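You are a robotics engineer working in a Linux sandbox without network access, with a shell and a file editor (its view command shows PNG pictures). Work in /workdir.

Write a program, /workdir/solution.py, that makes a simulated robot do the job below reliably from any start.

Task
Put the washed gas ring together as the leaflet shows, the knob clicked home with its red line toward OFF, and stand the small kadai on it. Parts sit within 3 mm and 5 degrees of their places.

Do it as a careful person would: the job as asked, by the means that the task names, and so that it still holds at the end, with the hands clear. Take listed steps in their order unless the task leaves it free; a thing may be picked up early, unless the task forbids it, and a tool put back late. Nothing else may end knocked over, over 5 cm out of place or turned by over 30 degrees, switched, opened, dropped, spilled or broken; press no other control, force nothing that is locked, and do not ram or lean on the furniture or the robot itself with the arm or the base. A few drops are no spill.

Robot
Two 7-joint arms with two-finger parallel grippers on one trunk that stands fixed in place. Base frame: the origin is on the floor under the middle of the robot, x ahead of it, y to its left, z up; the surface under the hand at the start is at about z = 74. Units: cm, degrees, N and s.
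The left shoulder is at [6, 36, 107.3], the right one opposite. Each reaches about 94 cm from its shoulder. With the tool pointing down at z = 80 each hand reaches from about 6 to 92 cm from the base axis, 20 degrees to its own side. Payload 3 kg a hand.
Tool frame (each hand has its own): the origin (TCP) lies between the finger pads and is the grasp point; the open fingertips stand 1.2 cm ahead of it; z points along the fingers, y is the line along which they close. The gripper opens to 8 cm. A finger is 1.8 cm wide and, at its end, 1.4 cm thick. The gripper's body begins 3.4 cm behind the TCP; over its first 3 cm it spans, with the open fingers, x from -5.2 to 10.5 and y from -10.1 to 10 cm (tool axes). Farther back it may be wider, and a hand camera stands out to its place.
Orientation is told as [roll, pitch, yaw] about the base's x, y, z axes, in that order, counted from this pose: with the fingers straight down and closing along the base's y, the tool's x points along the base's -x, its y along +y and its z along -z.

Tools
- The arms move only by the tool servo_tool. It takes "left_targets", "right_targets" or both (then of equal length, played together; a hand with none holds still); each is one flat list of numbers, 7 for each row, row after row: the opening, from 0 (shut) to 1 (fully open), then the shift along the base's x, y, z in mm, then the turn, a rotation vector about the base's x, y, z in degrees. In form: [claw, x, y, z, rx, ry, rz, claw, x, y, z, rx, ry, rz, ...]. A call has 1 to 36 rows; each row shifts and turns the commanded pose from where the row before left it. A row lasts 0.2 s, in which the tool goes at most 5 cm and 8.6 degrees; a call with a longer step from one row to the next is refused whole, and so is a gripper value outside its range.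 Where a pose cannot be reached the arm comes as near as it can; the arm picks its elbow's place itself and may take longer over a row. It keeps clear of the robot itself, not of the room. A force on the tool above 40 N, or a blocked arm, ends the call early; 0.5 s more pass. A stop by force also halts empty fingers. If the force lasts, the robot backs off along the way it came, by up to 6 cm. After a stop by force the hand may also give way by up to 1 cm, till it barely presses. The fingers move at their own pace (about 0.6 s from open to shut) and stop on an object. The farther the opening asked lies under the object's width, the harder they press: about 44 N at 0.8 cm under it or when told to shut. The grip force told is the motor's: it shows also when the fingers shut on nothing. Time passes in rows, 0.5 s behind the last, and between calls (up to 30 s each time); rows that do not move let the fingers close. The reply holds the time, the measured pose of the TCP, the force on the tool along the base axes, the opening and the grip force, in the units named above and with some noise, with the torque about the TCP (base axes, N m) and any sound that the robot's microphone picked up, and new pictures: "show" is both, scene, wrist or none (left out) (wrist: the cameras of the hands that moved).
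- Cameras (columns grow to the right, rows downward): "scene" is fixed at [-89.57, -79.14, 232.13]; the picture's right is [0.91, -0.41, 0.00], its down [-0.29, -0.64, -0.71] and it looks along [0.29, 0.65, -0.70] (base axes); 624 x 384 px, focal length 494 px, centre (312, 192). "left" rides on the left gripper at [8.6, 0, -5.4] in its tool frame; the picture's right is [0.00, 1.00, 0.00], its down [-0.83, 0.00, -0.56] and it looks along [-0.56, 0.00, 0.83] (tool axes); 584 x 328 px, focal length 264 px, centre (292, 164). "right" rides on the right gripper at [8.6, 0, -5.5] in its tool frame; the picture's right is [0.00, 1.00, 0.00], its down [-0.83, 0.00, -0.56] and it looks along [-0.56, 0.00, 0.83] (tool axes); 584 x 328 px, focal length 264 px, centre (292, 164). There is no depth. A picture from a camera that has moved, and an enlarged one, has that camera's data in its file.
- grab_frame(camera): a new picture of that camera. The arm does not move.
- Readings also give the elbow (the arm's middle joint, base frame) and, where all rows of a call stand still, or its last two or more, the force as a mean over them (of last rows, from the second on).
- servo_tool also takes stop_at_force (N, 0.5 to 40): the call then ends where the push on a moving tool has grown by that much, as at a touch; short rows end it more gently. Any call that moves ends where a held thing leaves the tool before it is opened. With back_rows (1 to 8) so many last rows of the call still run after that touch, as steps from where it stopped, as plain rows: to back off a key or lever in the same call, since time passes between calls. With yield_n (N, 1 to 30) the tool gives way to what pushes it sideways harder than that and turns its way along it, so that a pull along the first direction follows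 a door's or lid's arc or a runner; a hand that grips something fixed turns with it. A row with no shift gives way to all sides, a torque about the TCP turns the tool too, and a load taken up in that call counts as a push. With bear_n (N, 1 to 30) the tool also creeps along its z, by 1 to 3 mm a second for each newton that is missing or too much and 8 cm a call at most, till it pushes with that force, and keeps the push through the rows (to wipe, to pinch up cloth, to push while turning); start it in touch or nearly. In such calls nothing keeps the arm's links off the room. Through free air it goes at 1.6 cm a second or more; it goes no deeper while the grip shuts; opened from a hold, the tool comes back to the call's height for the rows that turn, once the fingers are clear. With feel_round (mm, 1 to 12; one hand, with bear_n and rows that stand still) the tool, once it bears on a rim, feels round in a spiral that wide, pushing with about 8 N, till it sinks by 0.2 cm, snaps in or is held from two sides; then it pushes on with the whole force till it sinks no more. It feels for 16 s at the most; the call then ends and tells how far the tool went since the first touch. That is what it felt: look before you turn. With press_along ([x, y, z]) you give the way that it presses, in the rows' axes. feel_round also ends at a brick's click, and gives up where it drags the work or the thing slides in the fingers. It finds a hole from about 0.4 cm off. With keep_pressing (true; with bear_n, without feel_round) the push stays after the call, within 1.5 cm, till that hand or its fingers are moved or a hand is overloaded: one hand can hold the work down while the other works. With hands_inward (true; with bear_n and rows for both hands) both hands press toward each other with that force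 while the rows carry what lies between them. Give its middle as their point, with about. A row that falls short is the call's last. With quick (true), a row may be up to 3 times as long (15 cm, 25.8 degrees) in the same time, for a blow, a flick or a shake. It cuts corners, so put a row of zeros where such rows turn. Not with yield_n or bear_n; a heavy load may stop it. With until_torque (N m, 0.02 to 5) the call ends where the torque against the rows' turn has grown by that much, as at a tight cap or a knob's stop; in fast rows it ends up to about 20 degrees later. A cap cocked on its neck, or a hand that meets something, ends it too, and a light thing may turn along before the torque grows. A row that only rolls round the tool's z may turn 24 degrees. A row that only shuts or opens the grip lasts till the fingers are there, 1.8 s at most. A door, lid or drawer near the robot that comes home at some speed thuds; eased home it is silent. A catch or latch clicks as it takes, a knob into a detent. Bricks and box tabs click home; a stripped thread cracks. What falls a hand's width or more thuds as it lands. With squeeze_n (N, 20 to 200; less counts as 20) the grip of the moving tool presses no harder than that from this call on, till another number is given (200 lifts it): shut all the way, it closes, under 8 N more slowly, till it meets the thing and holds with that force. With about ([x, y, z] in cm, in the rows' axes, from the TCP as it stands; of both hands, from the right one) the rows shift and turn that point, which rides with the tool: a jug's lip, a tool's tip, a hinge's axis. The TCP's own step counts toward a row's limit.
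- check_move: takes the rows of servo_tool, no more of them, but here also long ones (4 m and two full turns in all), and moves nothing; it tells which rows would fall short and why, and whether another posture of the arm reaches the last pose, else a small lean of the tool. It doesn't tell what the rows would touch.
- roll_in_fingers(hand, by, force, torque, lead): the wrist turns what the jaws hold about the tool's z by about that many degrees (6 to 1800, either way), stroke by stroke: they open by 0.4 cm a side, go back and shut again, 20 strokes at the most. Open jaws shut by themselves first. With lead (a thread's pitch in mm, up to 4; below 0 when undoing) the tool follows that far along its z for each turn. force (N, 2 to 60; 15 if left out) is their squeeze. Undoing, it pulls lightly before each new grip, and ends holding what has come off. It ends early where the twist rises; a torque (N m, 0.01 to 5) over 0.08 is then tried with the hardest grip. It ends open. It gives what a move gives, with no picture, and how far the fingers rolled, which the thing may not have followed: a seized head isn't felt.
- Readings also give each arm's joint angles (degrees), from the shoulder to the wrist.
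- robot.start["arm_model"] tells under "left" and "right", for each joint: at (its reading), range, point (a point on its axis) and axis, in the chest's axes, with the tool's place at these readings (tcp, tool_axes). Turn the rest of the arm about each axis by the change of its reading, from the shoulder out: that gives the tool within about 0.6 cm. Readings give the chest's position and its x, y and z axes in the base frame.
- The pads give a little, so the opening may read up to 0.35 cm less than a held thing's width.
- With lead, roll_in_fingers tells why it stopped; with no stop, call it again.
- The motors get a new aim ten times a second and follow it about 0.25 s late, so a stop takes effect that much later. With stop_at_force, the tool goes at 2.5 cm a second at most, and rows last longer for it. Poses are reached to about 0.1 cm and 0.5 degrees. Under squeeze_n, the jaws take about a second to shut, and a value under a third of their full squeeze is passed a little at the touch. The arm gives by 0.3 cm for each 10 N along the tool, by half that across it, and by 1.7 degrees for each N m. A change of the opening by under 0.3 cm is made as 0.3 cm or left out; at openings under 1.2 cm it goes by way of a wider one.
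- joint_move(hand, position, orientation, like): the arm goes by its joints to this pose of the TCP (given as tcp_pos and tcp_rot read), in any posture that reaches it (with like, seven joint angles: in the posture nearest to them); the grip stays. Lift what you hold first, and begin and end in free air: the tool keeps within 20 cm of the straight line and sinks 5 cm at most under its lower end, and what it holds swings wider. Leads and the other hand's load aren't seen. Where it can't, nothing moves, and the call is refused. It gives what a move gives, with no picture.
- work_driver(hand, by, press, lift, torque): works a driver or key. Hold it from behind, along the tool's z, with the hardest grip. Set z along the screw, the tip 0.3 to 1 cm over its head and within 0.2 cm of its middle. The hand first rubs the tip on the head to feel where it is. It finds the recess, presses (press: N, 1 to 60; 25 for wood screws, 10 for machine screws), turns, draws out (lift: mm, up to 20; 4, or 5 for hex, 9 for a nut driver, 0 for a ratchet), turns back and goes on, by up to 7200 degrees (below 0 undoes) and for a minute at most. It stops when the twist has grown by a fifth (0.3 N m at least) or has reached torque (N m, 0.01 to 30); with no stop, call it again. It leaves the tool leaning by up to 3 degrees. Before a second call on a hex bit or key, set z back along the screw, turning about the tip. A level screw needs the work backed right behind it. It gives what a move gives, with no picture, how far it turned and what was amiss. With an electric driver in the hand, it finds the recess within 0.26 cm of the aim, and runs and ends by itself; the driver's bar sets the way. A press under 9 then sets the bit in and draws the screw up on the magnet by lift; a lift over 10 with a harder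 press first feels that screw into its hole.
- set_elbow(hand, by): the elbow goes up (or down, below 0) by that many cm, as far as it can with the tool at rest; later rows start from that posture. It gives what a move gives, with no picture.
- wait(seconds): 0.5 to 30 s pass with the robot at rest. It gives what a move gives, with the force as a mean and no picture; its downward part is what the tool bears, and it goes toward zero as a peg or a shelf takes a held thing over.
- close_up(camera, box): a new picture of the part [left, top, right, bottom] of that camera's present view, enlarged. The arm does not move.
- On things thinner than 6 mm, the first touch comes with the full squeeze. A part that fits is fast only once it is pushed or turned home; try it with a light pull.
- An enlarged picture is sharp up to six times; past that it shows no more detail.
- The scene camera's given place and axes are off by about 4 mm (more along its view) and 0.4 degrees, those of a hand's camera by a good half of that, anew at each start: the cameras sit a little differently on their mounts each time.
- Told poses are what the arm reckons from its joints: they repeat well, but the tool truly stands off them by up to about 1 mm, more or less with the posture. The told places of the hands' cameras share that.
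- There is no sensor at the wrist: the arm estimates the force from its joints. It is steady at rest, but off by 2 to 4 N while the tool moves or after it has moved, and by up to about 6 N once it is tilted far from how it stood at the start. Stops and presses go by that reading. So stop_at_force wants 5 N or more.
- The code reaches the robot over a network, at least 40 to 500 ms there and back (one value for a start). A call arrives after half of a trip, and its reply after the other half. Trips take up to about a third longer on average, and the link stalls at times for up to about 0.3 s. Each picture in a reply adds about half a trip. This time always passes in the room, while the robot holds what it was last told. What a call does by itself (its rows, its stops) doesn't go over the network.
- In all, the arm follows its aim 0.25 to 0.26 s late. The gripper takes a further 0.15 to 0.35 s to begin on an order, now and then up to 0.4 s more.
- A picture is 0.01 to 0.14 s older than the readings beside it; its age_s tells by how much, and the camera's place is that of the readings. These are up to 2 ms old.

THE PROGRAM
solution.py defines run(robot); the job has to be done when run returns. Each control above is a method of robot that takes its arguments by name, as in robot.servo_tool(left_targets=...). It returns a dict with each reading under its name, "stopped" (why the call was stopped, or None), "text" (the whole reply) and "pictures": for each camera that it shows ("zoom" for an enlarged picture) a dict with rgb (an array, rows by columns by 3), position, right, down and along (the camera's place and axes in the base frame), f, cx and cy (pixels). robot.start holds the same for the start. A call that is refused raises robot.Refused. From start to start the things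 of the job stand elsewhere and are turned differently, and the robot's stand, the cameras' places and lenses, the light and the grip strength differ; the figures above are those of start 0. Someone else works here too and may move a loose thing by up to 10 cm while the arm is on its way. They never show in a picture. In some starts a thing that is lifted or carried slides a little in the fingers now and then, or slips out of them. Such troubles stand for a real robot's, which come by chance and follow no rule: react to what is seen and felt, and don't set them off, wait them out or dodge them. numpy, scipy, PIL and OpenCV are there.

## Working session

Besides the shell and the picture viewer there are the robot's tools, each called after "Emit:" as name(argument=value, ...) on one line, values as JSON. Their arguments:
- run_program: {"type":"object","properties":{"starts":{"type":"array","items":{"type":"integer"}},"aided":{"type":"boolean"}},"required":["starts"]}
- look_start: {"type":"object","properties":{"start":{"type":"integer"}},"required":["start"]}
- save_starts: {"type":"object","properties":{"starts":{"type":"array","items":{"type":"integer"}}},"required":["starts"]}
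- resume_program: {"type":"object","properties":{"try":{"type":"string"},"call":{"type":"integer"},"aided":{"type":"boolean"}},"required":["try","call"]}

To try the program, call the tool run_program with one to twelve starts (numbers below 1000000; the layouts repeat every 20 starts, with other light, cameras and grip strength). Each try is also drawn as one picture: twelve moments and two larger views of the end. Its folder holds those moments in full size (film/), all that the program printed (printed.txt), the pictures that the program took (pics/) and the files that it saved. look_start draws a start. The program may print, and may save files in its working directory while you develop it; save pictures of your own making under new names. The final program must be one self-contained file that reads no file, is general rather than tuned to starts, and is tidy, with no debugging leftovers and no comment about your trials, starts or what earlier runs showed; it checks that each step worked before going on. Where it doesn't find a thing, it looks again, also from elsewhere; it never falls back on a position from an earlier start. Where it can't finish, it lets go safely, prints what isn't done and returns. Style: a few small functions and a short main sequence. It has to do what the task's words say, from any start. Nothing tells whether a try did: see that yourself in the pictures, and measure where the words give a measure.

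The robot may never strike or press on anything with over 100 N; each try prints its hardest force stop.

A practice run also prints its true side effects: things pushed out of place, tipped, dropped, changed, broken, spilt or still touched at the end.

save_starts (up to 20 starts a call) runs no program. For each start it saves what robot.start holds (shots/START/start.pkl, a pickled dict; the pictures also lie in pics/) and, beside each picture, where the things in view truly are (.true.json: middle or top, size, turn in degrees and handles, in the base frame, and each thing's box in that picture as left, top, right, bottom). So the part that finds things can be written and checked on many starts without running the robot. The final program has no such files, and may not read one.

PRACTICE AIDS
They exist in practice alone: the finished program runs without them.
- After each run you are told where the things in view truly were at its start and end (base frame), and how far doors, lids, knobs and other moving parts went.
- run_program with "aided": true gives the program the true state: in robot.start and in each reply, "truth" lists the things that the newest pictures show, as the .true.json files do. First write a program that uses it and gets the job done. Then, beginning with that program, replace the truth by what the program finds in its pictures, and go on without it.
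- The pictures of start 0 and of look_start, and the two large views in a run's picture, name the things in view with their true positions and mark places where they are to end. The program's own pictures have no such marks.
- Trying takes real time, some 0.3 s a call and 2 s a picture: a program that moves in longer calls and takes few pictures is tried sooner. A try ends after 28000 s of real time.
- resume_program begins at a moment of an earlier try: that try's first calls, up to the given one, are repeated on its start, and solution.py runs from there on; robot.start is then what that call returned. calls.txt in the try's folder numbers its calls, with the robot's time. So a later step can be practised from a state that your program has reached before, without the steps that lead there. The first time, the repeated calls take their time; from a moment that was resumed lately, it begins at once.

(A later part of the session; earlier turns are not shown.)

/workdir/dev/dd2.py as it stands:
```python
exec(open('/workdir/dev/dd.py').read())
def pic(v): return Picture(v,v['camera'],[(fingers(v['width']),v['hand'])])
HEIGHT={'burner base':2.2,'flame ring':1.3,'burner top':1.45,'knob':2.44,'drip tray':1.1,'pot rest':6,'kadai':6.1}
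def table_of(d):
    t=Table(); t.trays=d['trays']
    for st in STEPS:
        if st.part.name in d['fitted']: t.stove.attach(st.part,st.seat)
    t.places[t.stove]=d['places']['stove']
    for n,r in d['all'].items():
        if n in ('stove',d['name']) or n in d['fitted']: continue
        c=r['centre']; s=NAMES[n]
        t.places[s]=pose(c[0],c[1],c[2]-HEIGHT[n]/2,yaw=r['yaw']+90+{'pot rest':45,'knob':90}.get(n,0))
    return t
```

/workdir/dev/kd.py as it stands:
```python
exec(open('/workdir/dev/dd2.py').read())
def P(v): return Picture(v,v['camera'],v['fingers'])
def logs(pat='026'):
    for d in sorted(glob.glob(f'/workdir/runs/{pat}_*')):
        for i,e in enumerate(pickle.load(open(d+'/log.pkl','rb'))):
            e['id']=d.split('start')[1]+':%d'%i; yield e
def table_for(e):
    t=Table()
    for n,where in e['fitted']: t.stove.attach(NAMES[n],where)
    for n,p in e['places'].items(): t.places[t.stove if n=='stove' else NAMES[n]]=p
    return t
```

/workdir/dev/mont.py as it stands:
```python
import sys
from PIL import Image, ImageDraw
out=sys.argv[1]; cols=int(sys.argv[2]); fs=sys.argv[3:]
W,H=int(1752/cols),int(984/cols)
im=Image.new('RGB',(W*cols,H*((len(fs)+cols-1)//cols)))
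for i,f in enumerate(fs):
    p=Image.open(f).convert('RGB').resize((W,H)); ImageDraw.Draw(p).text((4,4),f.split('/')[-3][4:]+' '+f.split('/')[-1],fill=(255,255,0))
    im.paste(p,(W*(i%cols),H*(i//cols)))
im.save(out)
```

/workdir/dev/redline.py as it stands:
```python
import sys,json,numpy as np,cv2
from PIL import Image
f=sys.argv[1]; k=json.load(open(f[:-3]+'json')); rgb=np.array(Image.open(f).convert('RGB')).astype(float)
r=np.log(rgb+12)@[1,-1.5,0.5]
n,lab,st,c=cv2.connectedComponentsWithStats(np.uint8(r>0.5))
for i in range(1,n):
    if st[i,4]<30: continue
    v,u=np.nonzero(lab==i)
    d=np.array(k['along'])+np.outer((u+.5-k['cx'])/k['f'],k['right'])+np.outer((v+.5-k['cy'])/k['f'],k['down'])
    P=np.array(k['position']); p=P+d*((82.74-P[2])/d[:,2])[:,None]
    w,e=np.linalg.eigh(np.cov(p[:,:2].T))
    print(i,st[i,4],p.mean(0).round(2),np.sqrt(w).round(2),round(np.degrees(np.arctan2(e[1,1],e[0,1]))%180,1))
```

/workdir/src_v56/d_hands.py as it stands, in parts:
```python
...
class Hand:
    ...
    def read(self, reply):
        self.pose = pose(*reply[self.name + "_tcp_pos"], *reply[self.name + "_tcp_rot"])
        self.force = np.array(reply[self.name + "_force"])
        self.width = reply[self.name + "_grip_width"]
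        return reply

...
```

View /workdir/dev/m1.png

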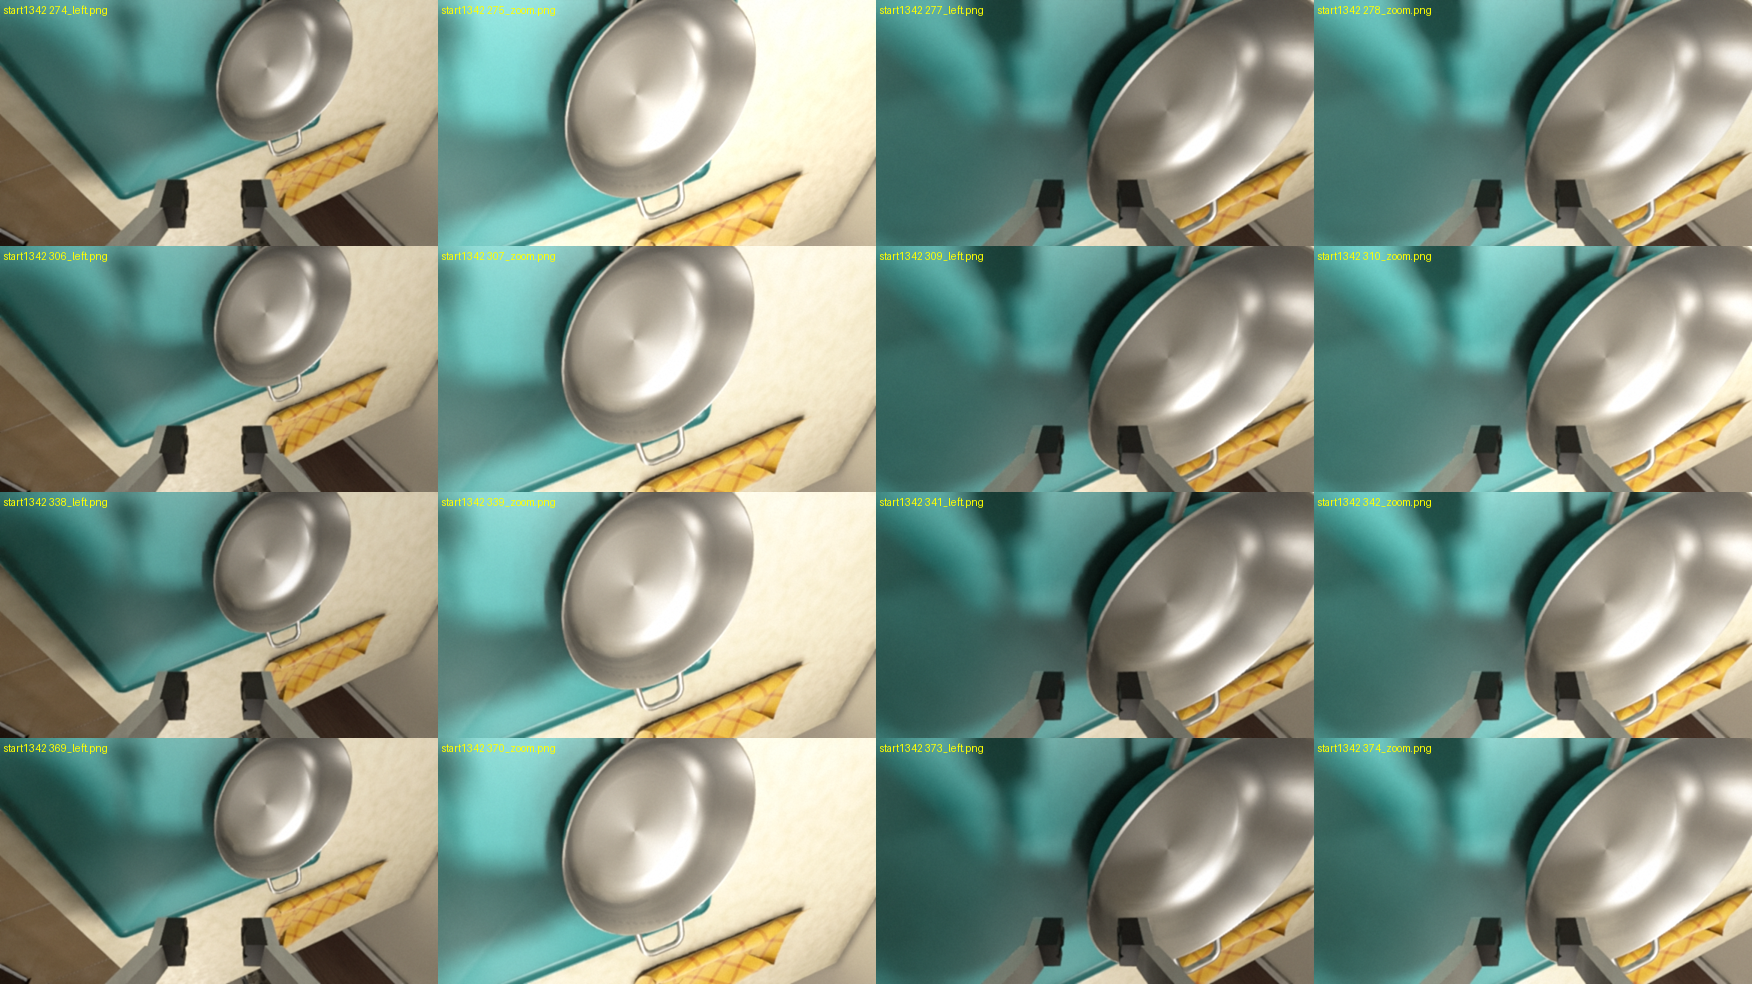

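View /workdir/dev/m2.png

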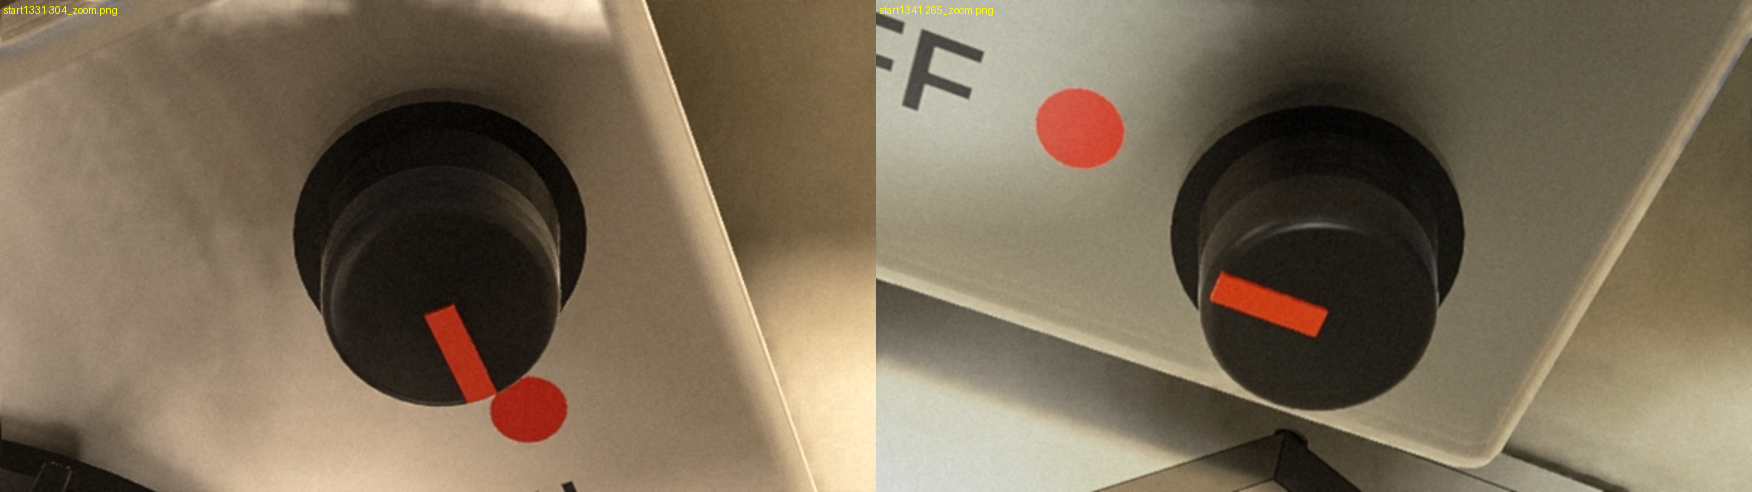

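```bash
cd /workdir; sed -i 's/np.uint8(r>0.5))/cv2.erode(np.uint8(r>0.5),cv2.getStructuringElement(cv2.MORPH_ELLIPSE,(7,7))))/' dev/redline.py; python3 dev/redline.py runs/059_start1331/pics/304_zoom.png; python3 dev/redline.py runs/060_start1341/pics/265_zoom.png; cat dev/lib2.py; cat dev/kd1.py; cat dev/ed.py; cat dev/build.sh; cat runs/060_start1342/pics/277_left.json; grep -c . runs/060_start1342/calls.txt
```

```text
1 1075 [54.   21.76 82.74] [0.09 0.36] 100.9
2 1300 [54.64 20.8  82.74] [0.2 0.2] 17.1
1 1858 [61.26 21.93 82.74] [0.2  0.21] 77.8
2 1221 [62.47 24.69 82.74] [0.1  0.37] 91.8
import sys,glob,json,pickle,time
from PIL import Image
exec(''.join(open(f).read() for f in sorted(glob.glob('/workdir/src/*.py'))))
NAMES={s.name:s for s in [STOVE,*SEARCH_ORDER]}
def overlay(p,sets,scale=2,gamma=.7):
    im=cv2.resize((255*(p.rgb/255)**gamma).astype(np.uint8),None,fx=scale,fy=scale,interpolation=cv2.INTER_CUBIC)
    for pts,col in sets:
        for u,v in (p.pixels(pts)+.5)*scale-.5:
            if abs(u)<5000 and abs(v)<5000: cv2.circle(im,(int(round(u)),int(round(v))),1,col,-1)
    return im
def F(T): return '[%.2f %.2f %.2f | %.2f %.2f %.2f]'%(*T[:3,3],*Rotation.from_matrix(T[:3,:3]).as_euler('xyz',degrees=True))
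def load(f):
    f=f.replace('.png','')
    c={k:(np.array(v) if isinstance(v,list) else v) for k,v in json.load(open(f+'.json')).items()}
    c['rgb']=np.array(Image.open(f+'.png').convert('RGB')); return c
def told(d):
    M=np.eye(4); M[:3]=np.column_stack([d['right'],d['down'],d['along'],d['position']]); return M
exec(open('/workdir/dev/kd.py').read())
ims=[]
for e in logs():
    if e['name']=='kadai' and e['kind']=='refine' and e['zoom']:
        T=e['truth'][0]; r=e['result']; dy=wrap(yaw_of(r)-yaw_of(T),180); h=distance(e['hand'],T)
        print(e['id'],'%.0f'%h,'%.1f'%dy,end=' | ')
        if abs(dy)>1.2:
            z=P(e['zoom']); U=pose(*r[:3,3],yaw=yaw_of(T))
            for s in (1,-1):
                c=apply(U,(0,s*10.3,5.5))
                if z.shows(c,-15): ims.append(label(crop(z,c,4,300,[(apply(U,KADAI.sharp[:,0]),(255,0,255))]),'%s %.0f %.1f'%(e['id'],h,dy)))
sheet(ims[:18],6)
def sub(f,a,b,n=1):
    s=open(f).read(); assert s.count(a)>=1,(f,a); 
    if n==1: assert s.count(a)==1,(f,a,s.count(a))
    open(f,'w').write(s.replace(a,b))
def between(f,a,b,new):
    s=open(f).read(); i=s.index(a); j=s.index(b,i) if b else len(s); open(f,'w').write(s[:i]+new+s[j:])
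A,B,C,D,E,F=['/workdir/src/'+x for x in 'a_geometry.py b_things.py c_vision.py d_hands.py e_table.py f_job.py'.split()]
H='/workdir/dev/hooks.py'
L='/workdir/src/ee_lost.py'
cd /workdir; cat src/*.py > solution.py
if [ "$1" != final ]; then echo "SAVE=${1:-0}" >> solution.py; cat dev/hooks.py >> solution.py; fi
if [ -n "$2" ]; then echo "PSMALL,PLARGE,SEED=$2" >> solution.py; cat dev/inject.py >> solution.py; fi
python3 -c "
import numpy as np
exec(open('solution.py').read())
print('ok',len(open('solution.py').read().splitlines()))"
{"position": [61.2, -1.2, 86.43], "right": [0.9211, -0.2026, 0.3325], "down": [-0.3601, -0.768, 0.5296], "along": [0.148, -0.6075, -0.7804], "f": 264.2, "cx": 292.0, "cy": 164.0, "age_s": 0.096}356
```

```bash
cd /workdir; cat dev/hooks.py; for r in runs/0[45]*_start*; do if grep -q "has been moved" $r/printed.txt 2>/dev/null; then echo "$r: $(grep 'has been moved' $r/printed.txt | sort | uniq -c | tr '\n' ';')"; fi; done | tail -50
```

```text
# ================= dev hooks
import pickle, time as _time, traceback
from PIL import Image
_KEY={'single':STOVE,'drip':DRIP_TRAY,'base':BASE,'flame':FLAME_RING,'burner top':TOP,'pot rest':POT_REST,'ring knob':KNOB,'kadai':KADAI}
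_S={'truth':{},'raw':{},'ex':[],'n':0,'t':0,'log':[],'calls':0}
def _truth(r):
    for t in r.get('truth') or []:
        for k,s in _KEY.items():
            if k in t['name']:
                _S['raw'][s.name]=dict(t,when=_S['t']); c=t['centre']; z=t['foot_top_z'][0]; y=t['yaw']+90
                _S['truth'][s.name]=({STOVE:pose(c[0],c[1],80,yaw=y)@pose(-9.8,-4.2),POT_REST:pose(c[0],c[1],z,yaw=y+45),KNOB:pose(c[0],c[1],z,yaw=y+90)}.get(s,pose(c[0],c[1],z,yaw=y)),t['tilt'])
class _Robot:
    def __init__(s,r): s._r=r; s.start=r.start; s.Refused=r.Refused; _truth(r.start)
    def __getattr__(s,n):
        def f(**k):
            r=getattr(s._r,n)(**k); _truth(r); _S['t']=r.get('t',_S['t']); _S['calls']+=1
            if n=='servo_tool': _S['at']=r[('left' if 'left_targets' in k else 'right')+'_tcp_pos']
            if r.get('stopped') or r.get('heard'): _p('   !',n,(r.get('stopped') or '')[:90],r.get('heard'))
            if n=='check_move' and 'every row' not in r['text']: _p('   check',r['text'][:5],r['text'][r['text'].find('(')-1:][:110])
            return r
        return f
def _p(*a): print('%6.1f #%d'%(_S['t'],_S['calls']),*a)
def _f(T): return '[%.2f %.2f %.2f | %.1f %.1f %.1f]'%(*T[:3,3],*Rotation.from_matrix(T[:3,:3]).as_euler('xyz',degrees=True))
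def _err(s,T):
    if s.name not in _S['truth']: return ''
    U,tilt=_S['truth'][s.name]
    return ' err %s yaw %.1f truetilt %s'%((T[:3,3]-U[:3,3]).round(2),wrap(yaw_of(T)-yaw_of(U),s.period) if s.period else 0,tilt)
def _wrap(owner,name,after):
    g=globals(); fn=getattr(owner,name) if owner else g[name]
    def w(*a,**k):
        r=fn(*a,**k); after(r,*a,**k); return r
    setattr(owner,name,w) if owner else g.__setitem__(name,w)
def _draw(p,sets,tag):
    im=(255*(p.rgb/255)**.7).astype(np.uint8)
    for pts,col in sets:
        for u,v in p.pixels(pts):
            if abs(u)<5000 and abs(v)<5000: cv2.circle(im,(int(round(u)),int(round(v))),1,col,-1)
    _S['n']+=1; Image.fromarray(im).save('o%03d_%s.jpg'%(_S['n'],tag.replace(' ','_')),quality=88); return 'o%03d'%_S['n']
_wrap(None,'best_of',lambda r,x:_S.__setitem__('score',r[0]))
_wrap(None,'measure',lambda r,*a,**k:_S.__setitem__('score',r[0]))
_wrap(Hand,'close_up',lambda r,*a:_S.__setitem__('zoom',r))
def _sharp(r,table,hand,picture,shape,guess,slack,pivot=None):
    z=_S['zoom']; oth=table.others(shape); e=z.visible(shape.face(r,z.eye).sharp,shape,r,oth); oth=oth+z.fingers
    n=_draw(z,[(apply(r,e[:,0]),(255,0,255))],shape.name)
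    _p('   see',hand.name[0],n,shape.name,'score %.2f vis %.2f'%(_S['score'],len(e)/len(shape.sharp)),_f(r),_err(shape,r))
_wrap(Table,'sharpen',_sharp)
_wrap(Table,'refine',lambda r,t,h,p,s,*a:r or _p('   NOT FOUND',s.name,'%.2f'%_S['score'],_draw(p,[(apply(t.places[s],s.edges[:,0]),(255,0,255))],'lost '+s.name)))
_wrap(Table,'find_in_hand',lambda r,t,h,p,s,held:(norm(r[:3,3]-held[:3,3])>.12 or norm(r[:3,:3]-held[:3,:3])>.04) and _p('   held',_f(r),'was',_f(held),'w',h.width))
_wrap(Table,'survey',lambda r,t,hands:[_p('survey',s.name,_f(t.places[s])+_err(s,t.places[s]) if s in t.places else 'MISSING '+(_f(_S['truth'][s.name][0])+str(_S['truth'][s.name][1]) if s.name in _S['truth'] else '')) for s in [t.stove,*SEARCH_ORDER]])
_wrap(Table,'search',lambda r,t,p,s,m,reach:reach<20 and _p('      search',s.name,'%.2f'%r[0],r[1] is not None and _f(r[1])))
_wrap(None,'find_trays',lambda r,v:_p('trays',[(_f(a),round(x*2,1),round(y*2,1)) for a,x,y in r]))
_wrap(None,'choose_grip',lambda r,hands,t,step,*a:_p('grip',step.part.name,r[0].name,_f(t.places[step.part]@r[1]),'seat',_f(r[2]),'lean %.0f z %.2f'%(tilt_of(r[1]),r[1][2,3]),'clear %.1f'%gaps(t.places[step.part]@r[1],step.opening,t.obstacles(step.part)).min(initial=2)))
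_wrap(Hand,'feel',lambda r,h,T,*a,**k:(not r or norm(h.pose[:3,3]-T[:3,3])>.15) and _p('   feel off',(h.pose[:3,3]-T[:3,3]).round(2),'F',h.force))
_wrap(Hand,'open_to',lambda r,h,o:o<8 and _p('   open',o,'w',h.width,'F',h.force))
_wrap(None,'is_seated',lambda r,h,t,step:_p('SEATED' if r else 'NOT SEATED',step.part.name,_f(inv(t.seat(step,t.places[step.part]))@t.places[step.part]),_true_err(step)))
def _sp(r,t,h,p):
    z=_S['zoom']; S=t.places[t.stove]; n=_draw(z,[(apply(S,np.vstack([DOT,WASHER])[:,0]),(255,0,255))],'spindle')
    _p('   SPINDLE',n,(S@pose(*SPINDLE))[:2,3].round(2),'stove' in _S['truth'] and ((S-_S['truth']['stove'][0])@pose(*SPINDLE))[:2,3].round(2))
_wrap(Table,'find_spindle',_sp)
def _true_err(step):
    if step.part.name not in _S['truth']: return ''
    E=inv(_S['truth']['stove'][0]@step.seat)@_S['truth'][step.part.name][0]
    return 'TRUE %s yaw %.0f tilt %s'%(E[:3,3].round(2),wrap(yaw_of(E),step.part.period) if step.part.period else 0,_S['truth'][step.part.name][1])
def _pk(p): return dict(rgb=p.rgb.astype(np.uint8),f=p.f,cx=p.centre[0]+.5,cy=p.centre[1]+.5,camera=p.camera,fingers=p.fingers)
def _raw(s):
    t=_S['raw'].get(s.name); return 'true %s tilt %s age %.0f'%(t['centre'],t['tilt'],_S['t']-t['when']) if t else ''
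_wrap(None,'likely_spots',lambda r,t,ps,part:(_p('spots',part.name,[x[:3,3].round(1).tolist() for x in r],_raw(part)),_S.__setitem__('table',t)))
def _ex(r,pictures,enlarged,t,part,spot):
    others=t.others(part)
    n=[_draw(z,[(apply(r[1],e[:,0]),(255,0,255))],'ex '+part.name) for z,e in views_of(enlarged,part,r[1],others)][:1] if r[1] is not None else ''
    _p('EXAMINE',part.name,n,'score %.2f'%r[0],r[1] is not None and (apply(r[1],(0,0,part.waist)).round(1),'tilt %.0f'%tilt_of(r[1])),_raw(part))
    t=_S['table']
    _S['ex'].append(dict(name=part.name,pictures=[_pk(p) for p in pictures],enlarged=[_pk(p) for p in enlarged],spot=spot,others=others,truth=_S['raw'].get(part.name),t=_S['t'],result=r,stove=(t.places[t.stove],t.stove.sharp,t.stove.points),trays=t.trays))
    pickle.dump(_S['ex'],open('ex.pkl','wb'))
_wrap(None,'sight_lying',_ex)
_wrap(None,'hand_over',lambda r,g,t,tb,step,h:_p('HANDED OVER',step.part.name))
_wrap(None,'set_upright',lambda r,hs,t,step:_p('SET UPRIGHT',step.part.name,_raw(step.part)))
def _logged(name):
    fn=getattr(Table,name)
    def w(t,h,p,s,*a):
        e=dict(kind=name,name=s.name,args=a,places={k.name:v for k,v in t.places.items()},fitted=list(_S.setdefault('fitted',[])),hand=h.pose,side=h.name,picture=_pk(p),t=_S['t'],caller=traceback.extract_stack()[-3].name)
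        _S['zoom']=None
        try:
            return fn(t,h,p,s,*a)
        finally:
            if SAVE and s.name in ('stove','pot rest','kadai'):
                _S['log'].append(dict(e,zoom=_S['zoom'] and _pk(_S['zoom']),truth=_S['truth'].get(s.name),result=t.places.get(s)))
    setattr(Table,name,w)
_logged('refine'); _logged('find_in_hand')
_wrap(Table,'mark_fitted',lambda r,t,step:_S.setdefault('fitted',[]).append((step.part.name,t.stove.bodies[-1][1])))
_play=Hand.play
def _pl(h,rows,**k):
    r=_play(h,rows,**k)
    if 'feel_round' in k: _p('   FEELROUND',h.pose[:3,3].round(2),h.force,r['text'][:900])
    if len(rows)==1 and r.get('heard'): _p('   row',h.pose[:3,3].round(2),h.force,h.width)
    return r
Hand.play=_pl
_sb=Setback.__init__
def _sbi(s,*a): _sb(s,*a); _p('SETBACK',*a,_S.get('at'))
Setback.__init__=_sbi
_run=run
def run(robot):
    t0=_time.process_time()
    try: _run(_Robot(robot))
    except Exception: traceback.print_exc(file=__import__('sys').stdout)
    if SAVE: pickle.dump(_S['log'],open('log.pkl','wb'))
    _p('END cpu %.0f'%(_time.process_time()-t0)); print((' '*150+'\n')*14)
runs/040_start5608:       1 the knob has been moved;
runs/047_start733:       1 the burner top has been moved;
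runs/050_start1301:       1 the burner top has been moved;
runs/050_start1306:       1 the burner top has been moved;
runs/050_start1308:       1 the knob has been moved;
runs/056_start1312:       1 the drip tray has been moved;
runs/056_start1317:       1 the drip tray has been moved;
runs/056_start1322:       1 the burner top has been moved;
runs/058_start54:       1   23.3 #12 SETBACK the drip tray has been moved [37.41, 43.67, 79.61];      1 the drip tray has been moved;
runs/059_start1327:       1 the burner top has been moved;
runs/059_start1329:       1 the kadai has been moved;
```

```bash
cd /workdir; cp -r src src_v59; sh dev/build.sh 1; cat dev/kd.py
```

```text
ok 1329
exec(open('/workdir/dev/dd2.py').read())
def P(v): return Picture(v,v['camera'],v['fingers'])
def logs(pat='026'):
    for d in sorted(glob.glob(f'/workdir/runs/{pat}_*')):
        for i,e in enumerate(pickle.load(open(d+'/log.pkl','rb'))):
            e['id']=d.split('start')[1]+':%d'%i; yield e
def table_for(e):
    t=Table()
    for n,where in e['fitted']: t.stove.attach(NAMES[n],where)
    for n,p in e['places'].items(): t.places[t.stove if n=='stove' else NAMES[n]]=p
    return t
```

Emit:
run_program(starts=[1342,1329], aided=true)

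```text
start 1342: the program ran to its end; ended at 556 s after 329 calls; force stops 0; side effects: none; picture: runs/061_start1342/film.png
truly, at the start (base frame, cm): single gas ring middle [66.6, 18.1, 78.2], turned -80.0 degrees; round drip tray middle [54.3, 56.8, 75.0], turned -90.0 degrees; grey burner base middle [56.5, -3.2, 75.5], turned -90.0 degrees; brass flame ring middle [48.6, -10.6, 75.0], turned 6.0 degrees; black burner top middle [56.5, -15.2, 75.1], turned -90.0 degrees; four prong pot rest middle [71.1, 47.9, 77.4], turned -90.0 degrees; small aluminium kadai middle [70.0, -12.0, 77.5], turned -90.0 degrees; black gas ring knob middle [62.4, -28.8, 75.2], turned -171.0 degrees; teal drying tray middle [62.0, -12.0, 74.6], turned -90.0 degrees; gas ring leaflet middle [93.0, 18.0, 87.3], turned -90.0 degrees; yellow napkin middle [81.1, -40.9, 74.6], its own corners [[73.7, -40.8, 74.1], [63.4, -50.4, 74.2], [82.1, -34.7, 74.2], [100.5, -34.3, 74.9]], 54% lying open
truly, at the end (base frame, cm): single gas ring middle [66.6, 18.1, 78.2], turned -80.0 degrees; round drip tray middle [69.3, 18.6, 80.6], turned -80.0 degrees; four prong pot rest middle [69.3, 18.6, 83.0], turned -80.0 degrees; small aluminium kadai middle [69.4, 18.6, 89.1], turned -80.0 degrees; black gas ring knob middle [58.3, 8.9, 81.5], turned -79.0 degrees
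 #325    see l o067 kadai score 0.58 vis 0.54 [69.30 18.69 86.04 | 0.0 0.0 -170.5]  err [-0.1   0.09  0.04] yaw -0.5 truetilt 0
 550.0 #328    see l o068 kadai score 0.57 vis 0.80 [69.28 18.78 86.06 | -0.0 -0.0 -169.1]  err [-0.12  0.18  0.06] yaw 0.9 truetilt 0
 550.0 #328 SEATED kadai [-0.03 -0.11 0.09 | -0.0 -0.0 0.4] TRUE [ 0.05 -0.    0.  ] yaw 0 tilt 0
 556.3 #329 END cpu 104

start 1329: the program ran to its end; ended at 795 s after 371 calls; force stops 0; side effects: none; picture: runs/061_start1329/film.png
truly, at the start (base frame, cm): single gas ring middle [57.3, 18.4, 78.2], turned -176.0 degrees; round drip tray middle [42.9, 58.6, 75.0], turned -97.0 degrees; grey burner base middle [46.5, -3.2, 75.5], turned -90.0 degrees; brass flame ring middle [38.5, -7.9, 75.0], turned -170.0 degrees; black burner top middle [46.5, -15.2, 75.1], turned -90.0 degrees; four prong pot rest middle [58.5, 47.9, 77.4], turned -97.0 degrees; small aluminium kadai middle [60.0, -12.0, 77.5], turned -90.0 degrees; black gas ring knob middle [37.0, -20.6, 75.6], turned -50.0 degrees; teal drying tray middle [52.0, -12.0, 74.6], turned -90.0 degrees; gas ring leaflet middle [81.2, 9.3, 87.3], turned -90.0 degrees
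truly, at the end (base frame, cm): single gas ring middle [57.3, 18.4, 78.2], turned -176.0 degrees; round drip tray middle [57.4, 15.6, 80.6], turned -94.0 degrees; four prong pot rest middle [57.5, 15.7, 83.0], turned -87.0 degrees; small aluminium kadai middle [57.3, 15.7, 89.1], turned 4.0 degrees; black gas ring knob middle [49.2, 27.7, 81.5], turned -177.0 degrees; blue drying tray middle [51.4, 52.4, 74.6], turned -97.0 degrees

 783.2 #367    see l o077 kadai score 0.67 vis 0.48 [57.34 15.69 85.99 | -0.0 -0.0 93.5]  err [ 0.04 -0.01 -0.01] yaw -0.5 truetilt 0
 787.7 #370    see l o078 kadai score 0.63 vis 0.78 [57.23 15.68 86.01 | 0.0 -0.0 92.5]  err [-0.07 -0.02  0.01] yaw -1.5 truetilt 0
 787.7 #370 SEATED kadai [0.05 0.20 0.02 | 0.0 -0.0 -1.0] TRUE [-0.1 -0.2  0. ] yaw 0 tilt 0
 795.2 #371 END cpu 118
```

```bash
cd /workdir; for s in 1342 1329; do echo == $s; grep -E 'kadai|SETBACK' runs/061_start$s/printed.txt | cut -c1-190; done
```

```text
== 1342
   6.5 #5 survey kadai [69.83 -12.01 74.40 | 0.0 -0.0 0.1] err [-0.17 -0.01  0.  ] yaw 0.1 truetilt 0
 276.3 #211 grip kadai left [62.14 -10.49 77.90 | 19.0 0.0 -101.2] seat [69.40 18.65 85.97 | 0.0 0.0 10.3] lean 19 z 3.50 clear 2.0
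 282.2 #214    see l o046 kadai score 0.59 vis 0.80 [69.92 -11.82 74.53 | 0.0 0.0 -0.9]  err [-0.08  0.18  0.13] yaw -0.9 truetilt 0
 288.6 #217    see l o047 kadai score 0.65 vis 0.55 [70.11 -12.11 74.29 | -0.0 -0.0 -1.0]  err [ 0.11 -0.11 -0.11] yaw -1.0 truetilt 0
 288.6 #217 SETBACK the kadai has been moved [61.07, -10.02, 81.25]
the kadai has been moved
 308.9 #226 spots kadai [[69.9, -12.0, 78.9], [29.7, 27.0, 78.5], [64.7, 22.0, 91.8], [65.9, 23.8, 91.8]] true [70.0, -12.0, 77.5] tilt 0 age 0
 338.4 #237 EXAMINE kadai ['o048'] score 0.60 (array([ 70. , -12. ,  78.8]), 'tilt 1') true [70.0, -12.0, 77.5] tilt 0 age 0
 354.0 #240 grip kadai left [62.28 -10.51 77.82 | 18.8 0.7 -100.9] seat [69.03 18.74 86.00 | 0.0 -0.0 -169.5] lean 19 z 3.50 clear 2.0
 360.1 #243    see l o051 kadai score 0.61 vis 0.79 [69.92 -11.80 74.54 | -0.0 -0.0 179.1]  err [-0.08  0.2   0.14] yaw -0.9 truetilt 0
 366.4 #246    see l o052 kadai score 0.62 vis 0.57 [70.12 -12.15 74.30 | 0.0 0.0 179.0]  err [ 0.12 -0.15 -0.1 ] yaw -1.0 truetilt 0
 366.4 #246 SETBACK the kadai has been moved [61.27, -9.99, 81.28]
the kadai has been moved
 386.7 #255 spots kadai [[69.9, -12.0, 78.9], [29.8, 27.1, 78.5], [64.7, 22.1, 91.8], [65.8, 23.8, 91.8]] true [70.0, -12.0, 77.5] tilt 0 age 0
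 415.3 #266 EXAMINE kadai ['o053'] score 0.59 (array([ 70. , -12. ,  78.8]), 'tilt 1') true [70.0, -12.0, 77.5] tilt 0 age 0
 431.0 #269 grip kadai left [62.30 -10.48 77.77 | 19.0 0.8 -101.0] seat [69.03 18.74 86.00 | 0.0 0.0 10.7] lean 19 z 3.50 clear 2.0
 437.1 #272    see l o056 kadai score 0.60 vis 0.80 [69.89 -11.83 74.48 | 0.0 0.0 -0.7]  err [-0.11  0.17  0.08] yaw -0.7 truetilt 0
 443.5 #275    see l o057 kadai score 0.64 vis 0.58 [70.13 -12.14 74.29 | -0.0 -0.0 -1.0]  err [ 0.13 -0.14 -0.11] yaw -1.0 truetilt 0
 443.5 #275 SETBACK the kadai has been moved [61.15, -9.98, 81.31]
the kadai has been moved
 464.1 #284 spots kadai [[69.8, -12.0, 78.9], [29.7, 27.1, 78.5], [66.0, 23.8, 91.8]] true [70.0, -12.0, 77.5] tilt 0 age 0
 493.2 #295 EXAMINE kadai ['o058'] score 0.59 (array([ 70. , -12. ,  78.8]), 'tilt 0') true [70.0, -12.0, 77.5] tilt 0 age 0
 508.7 #298 grip kadai left [62.25 -10.56 77.84 | 18.9 0.4 -100.7] seat [68.97 18.75 86.00 | -0.0 -0.0 -169.1] lean 19 z 3.50 clear 2.0
 514.8 #301    see l o061 kadai score 0.61 vis 0.80 [69.92 -11.81 74.49 | -0.0 -0.0 179.6]  err [-0.08  0.19  0.09] yaw -0.4 truetilt 0
 521.0 #304    see l o062 kadai score 0.64 vis 0.54 [70.14 -11.96 74.34 | 0.0 0.0 178.4]  err [ 0.14  0.04 -0.06] yaw -1.6 truetilt 0
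 529.0 #309    see l o063 kadai score 0.76 vis 0.26 [70.13 -11.91 76.51 | -0.3 1.3 -179.3]  err [0.03 0.09 0.21] yaw 0.7 truetilt 1
 535.2 #314    see l o064 kadai score 0.71 vis 0.26 [67.04 14.79 91.70 | 0.1 -0.4 -169.0]  err [-0.06  0.09  0.1 ] yaw -0.0 truetilt 1
 537.6 #318    see l o066 kadai score 0.70 vis 0.26 [69.32 18.64 89.14 | 0.0 0.3 -169.2]  err [0.02 0.04 0.04] yaw -0.2 truetilt 0
 547.0 #325    see l o067 kadai score 0.58 vis 0.54 [69.30 18.69 86.04 | 0.0 0.0 -170.5]  err [-0.1   0.09  0.04] yaw -0.5 truetilt 0
 550.0 #328    see l o068 kadai score 0.57 vis 0.80 [69.28 18.78 86.06 | -0.0 -0.0 -169.1]  err [-0.12  0.18  0.06] yaw 0.9 truetilt 0
 550.0 #328 SEATED kadai [-0.03 -0.11 0.09 | -0.0 -0.0 0.4] TRUE [ 0.05 -0.    0.  ] yaw 0 tilt 0
== 1329
   5.3 #4 survey kadai [59.85 -12.06 74.40 | 0.0 0.0 1.0] err [-0.15 -0.06 -0.  ] yaw 1.0 truetilt 0
  79.3 #43 SETBACK the burner base has been moved [46.55, -3.18, 79.51]
 462.8 #253 grip kadai left [52.14 -10.67 77.90 | 19.0 0.0 -100.2] seat [57.53 15.69 85.96 | 0.0 -0.0 93.8] lean 19 z 3.50 clear 2.0
 469.8 #256    see l o056 kadai score 0.63 vis 0.78 [59.93 -11.88 74.50 | 0.0 0.0 -0.9]  err [-0.07  0.12  0.1 ] yaw -0.9 truetilt 0
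 477.7 #259    see l o057 kadai score 0.70 vis 0.49 [60.13 -12.20 74.27 | -0.0 -0.0 -0.8]  err [ 0.13 -0.2  -0.13] yaw -0.8 truetilt 0
 477.7 #259 SETBACK the kadai has been moved [51.24, -10.06, 81.23]
the kadai has been moved
 501.9 #268 spots kadai [[59.9, -12.1, 78.9], [54.9, 19.4, 90.5], [56.5, 9.9, 91.8], [54.1, 10.8, 91.8]] true [60.0, -12.0, 77.5] tilt 0 age 0
 534.6 #279 EXAMINE kadai ['o058'] score 0.60 (array([ 59.9, -12. ,  78.9]), 'tilt 0') true [60.0, -12.0, 77.5] tilt 0 age 0
 552.4 #282 grip kadai left [52.25 -10.52 77.92 | 18.7 0.1 -101.1] seat [57.29 15.83 86.00 | 0.0 -0.0 94.1] lean 19 z 3.50 clear 2.0
 559.0 #285    see l o061 kadai score 0.61 vis 0.78 [59.98 -11.88 74.48 | 0.0 0.0 -0.8]  err [-0.02  0.12  0.08] yaw -0.8 truetilt 0
 566.8 #288    see l o062 kadai score 0.69 vis 0.49 [60.15 -12.21 74.29 | -0.0 -0.0 -2.8]  err [ 0.15 -0.21 -0.11] yaw -2.8 truetilt 0
 566.8 #288 SETBACK the kadai has been moved [51.21, -10.08, 81.34]
the kadai has been moved
 590.8 #297 spots kadai [[59.9, -12.0, 78.9], [54.9, 19.4, 90.5], [56.4, 10.1, 91.8], [54.4, 10.6, 91.8]] true [60.0, -12.0, 77.5] tilt 0 age 0
 622.4 #308 EXAMINE kadai ['o063'] score 0.60 (array([ 60. , -12. ,  78.8]), 'tilt 1') true [60.0, -12.0, 77.5] tilt 0 age 0
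 639.8 #311 grip kadai left [52.25 -10.55 77.80 | 19.0 0.7 -100.6] seat [57.29 15.82 86.00 | 0.0 -0.0 94.1] lean 19 z 3.50 clear 2.0
 646.5 #314    see l o066 kadai score 0.63 vis 0.77 [59.98 -11.88 74.51 | 0.0 0.0 -1.0]  err [-0.02  0.12  0.11] yaw -1.0 truetilt 0
 654.3 #317    see l o067 kadai score 0.70 vis 0.49 [60.16 -12.18 74.29 | -0.0 -0.0 -0.9]  err [ 0.16 -0.18 -0.11] yaw -0.9 truetilt 0
 654.3 #317 SETBACK the kadai has been moved [51.12, -10.1, 81.4]
the kadai has been moved
 678.1 #326 spots kadai [[59.9, -12.1, 78.9], [54.9, 19.5, 90.5], [56.3, 10.2, 91.8], [54.3, 10.8, 91.8]] true [60.0, -12.0, 77.5] tilt 0 age 0
 711.5 #337 EXAMINE kadai ['o068'] score 0.60 (array([ 59.9, -12. ,  78.9]), 'tilt 0') true [60.0, -12.0, 77.5] tilt 0 age 0
 729.6 #340 grip kadai left [52.23 -10.51 77.96 | 18.6 0.3 -101.0] seat [57.26 15.93 86.00 | 0.0 -0.0 94.1] lean 19 z 3.50 clear 2.0
 736.2 #343    see l o071 kadai score 0.62 vis 0.78 [59.97 -11.90 74.50 | 0.0 0.0 -1.0]  err [-0.03  0.1   0.1 ] yaw -1.0 truetilt 0
 744.2 #346    see l o072 kadai score 0.70 vis 0.49 [60.15 -12.18 74.31 | -0.0 -0.0 -1.1]  err [ 0.15 -0.18 -0.09] yaw -1.1 truetilt 0
 755.1 #351    see l o073 kadai score 0.80 vis 0.21 [60.03 -12.11 76.65 | -0.0 -0.6 -1.4]  err [ 0.03 -0.01  0.15] yaw -0.4 truetilt 0
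 766.3 #356    see l o074 kadai score 0.70 vis 0.22 [60.98 13.53 91.74 | -0.1 -0.4 94.0]  err [-0.02  0.03  0.04] yaw 0.0 truetilt 0
 770.9 #360    see l o076 kadai score 0.73 vis 0.22 [57.51 15.64 89.22 | 0.1 0.3 93.6]  err [0.01 0.04 0.12] yaw -0.4 truetilt 0
 783.2 #367    see l o077 kadai score 0.67 vis 0.48 [57.34 15.69 85.99 | -0.0 -0.0 93.5]  err [ 0.04 -0.01 -0.01] yaw -0.5 truetilt 0
 787.7 #370    see l o078 kadai score 0.63 vis 0.78 [57.23 15.68 86.01 | 0.0 -0.0 92.5]  err [-0.07 -0.02  0.01] yaw -1.5 truetilt 0
 787.7 #370 SEATED kadai [0.05 0.20 0.02 | 0.0 -0.0 -1.0] TRUE [-0.1 -0.2  0. ] yaw 0 tilt 0
```

```bash
cd /workdir; cat > dev/gap.py <<'E'
import re,glob,sys,numpy as np,collections
out=collections.defaultdict(list)
for f in sorted(glob.glob('runs/0[2-9]*_start*/printed.txt')):
    L=open(f).read().splitlines(); prev=None
    for i,l in enumerate(L):
        m=re.match(r'\s*([\d.]+) #(\d+)\s+see (\w) \w+ (.*?) score ([\d.]+) vis [\d.]+ \[(.*?) \|.*err \[(.*?)\]',l)
        if ' grip ' in l: prev='grip'; continue
        if not m: continue
        cur=(int(m[2]),m[4],np.array(m[6].split(),float),np.array(m[7].split(),float))
        if prev=='grip': prev=cur; continue
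        if isinstance(prev,tuple) and prev[1]==cur[1] and cur[0]-prev[0] in (3,4):
            moved=np.linalg.norm((cur[2]-cur[3])-(prev[2]-prev[3]))
            if moved<0.15: out[cur[1]].append((np.linalg.norm(cur[2]-prev[2]),np.linalg.norm(prev[3]),np.linalg.norm(cur[3]),f.split('/')[1]))
        prev=None
for k,v in out.items():
    a=np.array([x[:3] for x in v]); print(k,len(v),'gap p50/p90/p99/max',np.percentile(a[:,0],[50,90,99,100]).round(2),'far',np.percentile(a[:,1],[50,90,100]).round(2),'near',np.percentile(a[:,2],[50,90,100]).round(2),[(round(x[0],2),x[3]) for x in sorted(v)[-4:]])
E
python3 dev/gap.py; grep -B4 -A3 'SETBACK the drip' runs/058_start54/printed.txt | cut -c1-170;  grep -B4 -A3 'SETBACK the burner base' runs/061_start1329/printed.txt | cut -c1-170; grep 'drip tray' runs/061_start1342/printed.txt | cut -c1-170
```

```text
drip tray 116 gap p50/p90/p99/max [0.04 0.07 0.11 0.11] far [0.08 0.12 0.43] near [0.07 0.12 0.4 ] [(np.float64(0.1), '061_start1329'), (np.float64(0.11), '021_start0'), (np.float64(0.11), '049_start727'), (np.float64(0.11), '037_start61')]
burner base 150 gap p50/p90/p99/max [0.04 0.06 0.16 0.25] far [ 0.1   0.75 26.57] near [ 0.11  0.72 26.53] [(np.float64(0.08), '030_start40'), (np.float64(0.12), '028_start24'), (np.float64(0.2), '030_start40'), (np.float64(0.25), '030_start40')]
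flame ring 128 gap p50/p90/p99/max [0.03 0.06 0.08 0.09] far [0.09 0.55 2.51] near [0.1  0.51 2.46] [(np.float64(0.08), '028_start26'), (np.float64(0.08), '026_start37'), (np.float64(0.08), '027_start33'), (np.float64(0.09), '037_start67')]
burner top 132 gap p50/p90/p99/max [0.05 0.11 0.2  0.22] far [0.1  1.28 2.76] near [0.09 1.27 2.82] [(np.float64(0.17), '028_start49'), (np.float64(0.17), '058_start54'), (np.float64(0.21), '027_start41'), (np.float64(0.22), '024_start25')]
knob 144 gap p50/p90/p99/max [0.04 0.08 0.17 0.17] far [0.08 0.14 3.1 ] near [0.07 0.13 3.09] [(np.float64(0.16), '052_start1'), (np.float64(0.16), '037_start53'), (np.float64(0.17), '028_start51'), (np.float64(0.17), '028_start51')]
pot rest 94 gap p50/p90/p99/max [0.05 0.21 0.27 0.27] far [0.18 0.39 4.24] near [0.15 0.39 4.29] [(np.float64(0.24), '049_start48'), (np.float64(0.25), '026_start38'), (np.float64(0.27), '037_start54'), (np.float64(0.27), '026_start35')]
kadai 99 gap p50/p90/p99/max [0.1  0.32 0.44 0.47] far [0.12 0.25 0.31] near [0.09 0.21 0.28] [(np.float64(0.42), '061_start1342'), (np.float64(0.44), '061_start1342'), (np.float64(0.44), '061_start1329'), (np.float64(0.47), '061_start1342')]
   5.4 #4 survey burner top [42.68 -23.90 74.40 | 0.0 -0.0 -0.0] err [ 0.18 -0.   -0.  ] yaw 0.0 truetilt 0
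  15.4 #6 grip drip tray left [37.46 43.75 76.10 | 0.0 0.0 -20.0] seat [46.51 8.56 80.00 | 0.0 -0.0 2.8] lean 0 z 1.70 clear 1.3
  20.1 #10    see l o001 drip tray score 0.65 vis 0.90 [37.42 43.65 74.38 | -0.0 0.0 -0.4]  err [ 0.02 -0.05 -0.02] yaw 0.0 truetilt 0
  23.3 #12    NOT FOUND drip tray 0.34 o002
  23.3 #12 SETBACK the drip tray has been moved [37.41, 43.67, 79.61]
the drip tray has been moved
  39.6 #21 spots drip tray [[38.0, 39.2, 75.0]] true [37.9, 39.1, 75.0] tilt 0 age 0
  66.2 #32 EXAMINE drip tray ['o003'] score 0.65 (array([37.9, 39.1, 74.9]), 'tilt 2') true [37.9, 39.1, 75.0] tilt 0 age 0
  64.9 #35 SEATED drip tray [-0.02 0.07 -0.05 | 0.0 0.0 -0.0] TRUE [ 0.01 -0.11  0.  ] yaw 0 tilt 0
  64.9 #36 grip burner base left [46.42 -3.17 76.10 | -0.0 0.0 -60.0] seat [57.41 15.56 81.19 | 0.0 0.0 3.2] lean 0 z 1.70 clear 0.9
  74.7 #40    see l o008 burner base score 0.52 vis 0.79 [46.51 -3.18 74.32 | 0.0 -0.0 1.6]  err [ 0.01  0.02 -0.08] yaw 0.0 truetilt 0
  79.3 #43    see l o009 burner base score 0.62 vis 0.74 [48.26 -5.70 74.30 | 0.0 0.0 2.4]  err [ 0.06 -0.   -0.1 ] yaw 0.0 truetilt 0
  79.3 #43 SETBACK the burner base has been moved [46.55, -3.18, 79.51]
the burner base has been moved
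  82.6 #44    open 7.8 w 7.81 F [-0.6  1.3 -0.3]
 102.7 #52 spots burner base [[48.3, -5.7, 75.6], [53.3, 6.9, 82.6], [62.4, 15.3, 82.6], [51.5, 8.1, 82.6]] true [48.2, -5.7, 75.5] tilt 0 age 0
   6.5 #5 survey drip tray [54.15 56.78 74.40 | 0.0 -0.0 0.0] err [-0.15 -0.02  0.  ] yaw 0.0 truetilt 0
  16.4 #7 grip drip tray left [54.15 56.78 76.10 | 0.0 -0.0 -10.0] seat [69.26 18.52 80.00 | 0.0 -0.0 10.4] lean 0 z 1.70 clear 1.3
  20.9 #11    see l o001 drip tray score 0.66 vis 0.90 [54.23 56.81 74.37 | -0.0 0.0 0.7]  err [-0.07  0.01 -0.03] yaw 0.0 truetilt 0
  24.0 #14    see l o002 drip tray score 0.70 vis 0.81 [54.27 56.80 74.35 | 0.0 0.0 1.1]  err [-0.03 -0.   -0.05] yaw 0.0 truetilt 0
  32.1 #19    see l o003 drip tray score 0.69 vis 0.61 [54.23 56.79 76.40 | -0.0 0.1 1.0]  err [-0.07 -0.01  0.  ] yaw 0.0 truetilt 0
  39.0 #24    see l o004 drip tray score 0.56 vis 0.61 [63.76 18.44 84.97 | -0.3 -0.3 10.1]  err [-0.04 -0.06 -0.03] yaw 0.0 truetilt 0
  41.4 #28    see l o006 drip tray score 0.55 vis 0.61 [69.40 18.70 83.00 | -0.6 -1.9 10.7]  err [ 0.1 -0.  -0.1] yaw 0.0 truetilt 0
  52.1 #36    see l o007 drip tray score 0.64 vis 0.90 [69.21 18.64 79.92 | -0.0 -0.0 9.7]  err [-0.09  0.04 -0.08] yaw 0.0 truetilt 0
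  52.1 #36 SEATED drip tray [-0.06 0.04 -0.05 | -0.0 -0.0 0.0] TRUE [-0.04  0.01  0.  ] yaw 0 tilt 0
```

```bash
cd /workdir; fs=""; for r in 056_start1312 056_start1317 060_start1341 060_start1342; do fs="$fs $(ls runs/$r/pics/*.png | grep -v zoom | grep -v /000 | sed -n '3,6p' | tr '\n' ' ')"; done; echo $fs; python3 dev/mont.py dev/m1.png 4 $fs
```

```text
runs/056_start1312/pics/013_left.png runs/056_start1312/pics/016_left.png runs/056_start1312/pics/028_left.png runs/056_start1312/pics/029_right.png runs/056_start1317/pics/014_left.png runs/056_start1317/pics/017_left.png runs/056_start1317/pics/029_left.png runs/056_start1317/pics/030_right.png runs/060_start1341/pics/013_left.png runs/060_start1341/pics/016_left.png runs/060_start1341/pics/027_left.png runs/060_start1341/pics/028_right.png runs/060_start1342/pics/012_left.png runs/060_start1342/pics/016_left.png runs/060_start1342/pics/027_left.png runs/060_start1342/pics/028_right.png
```

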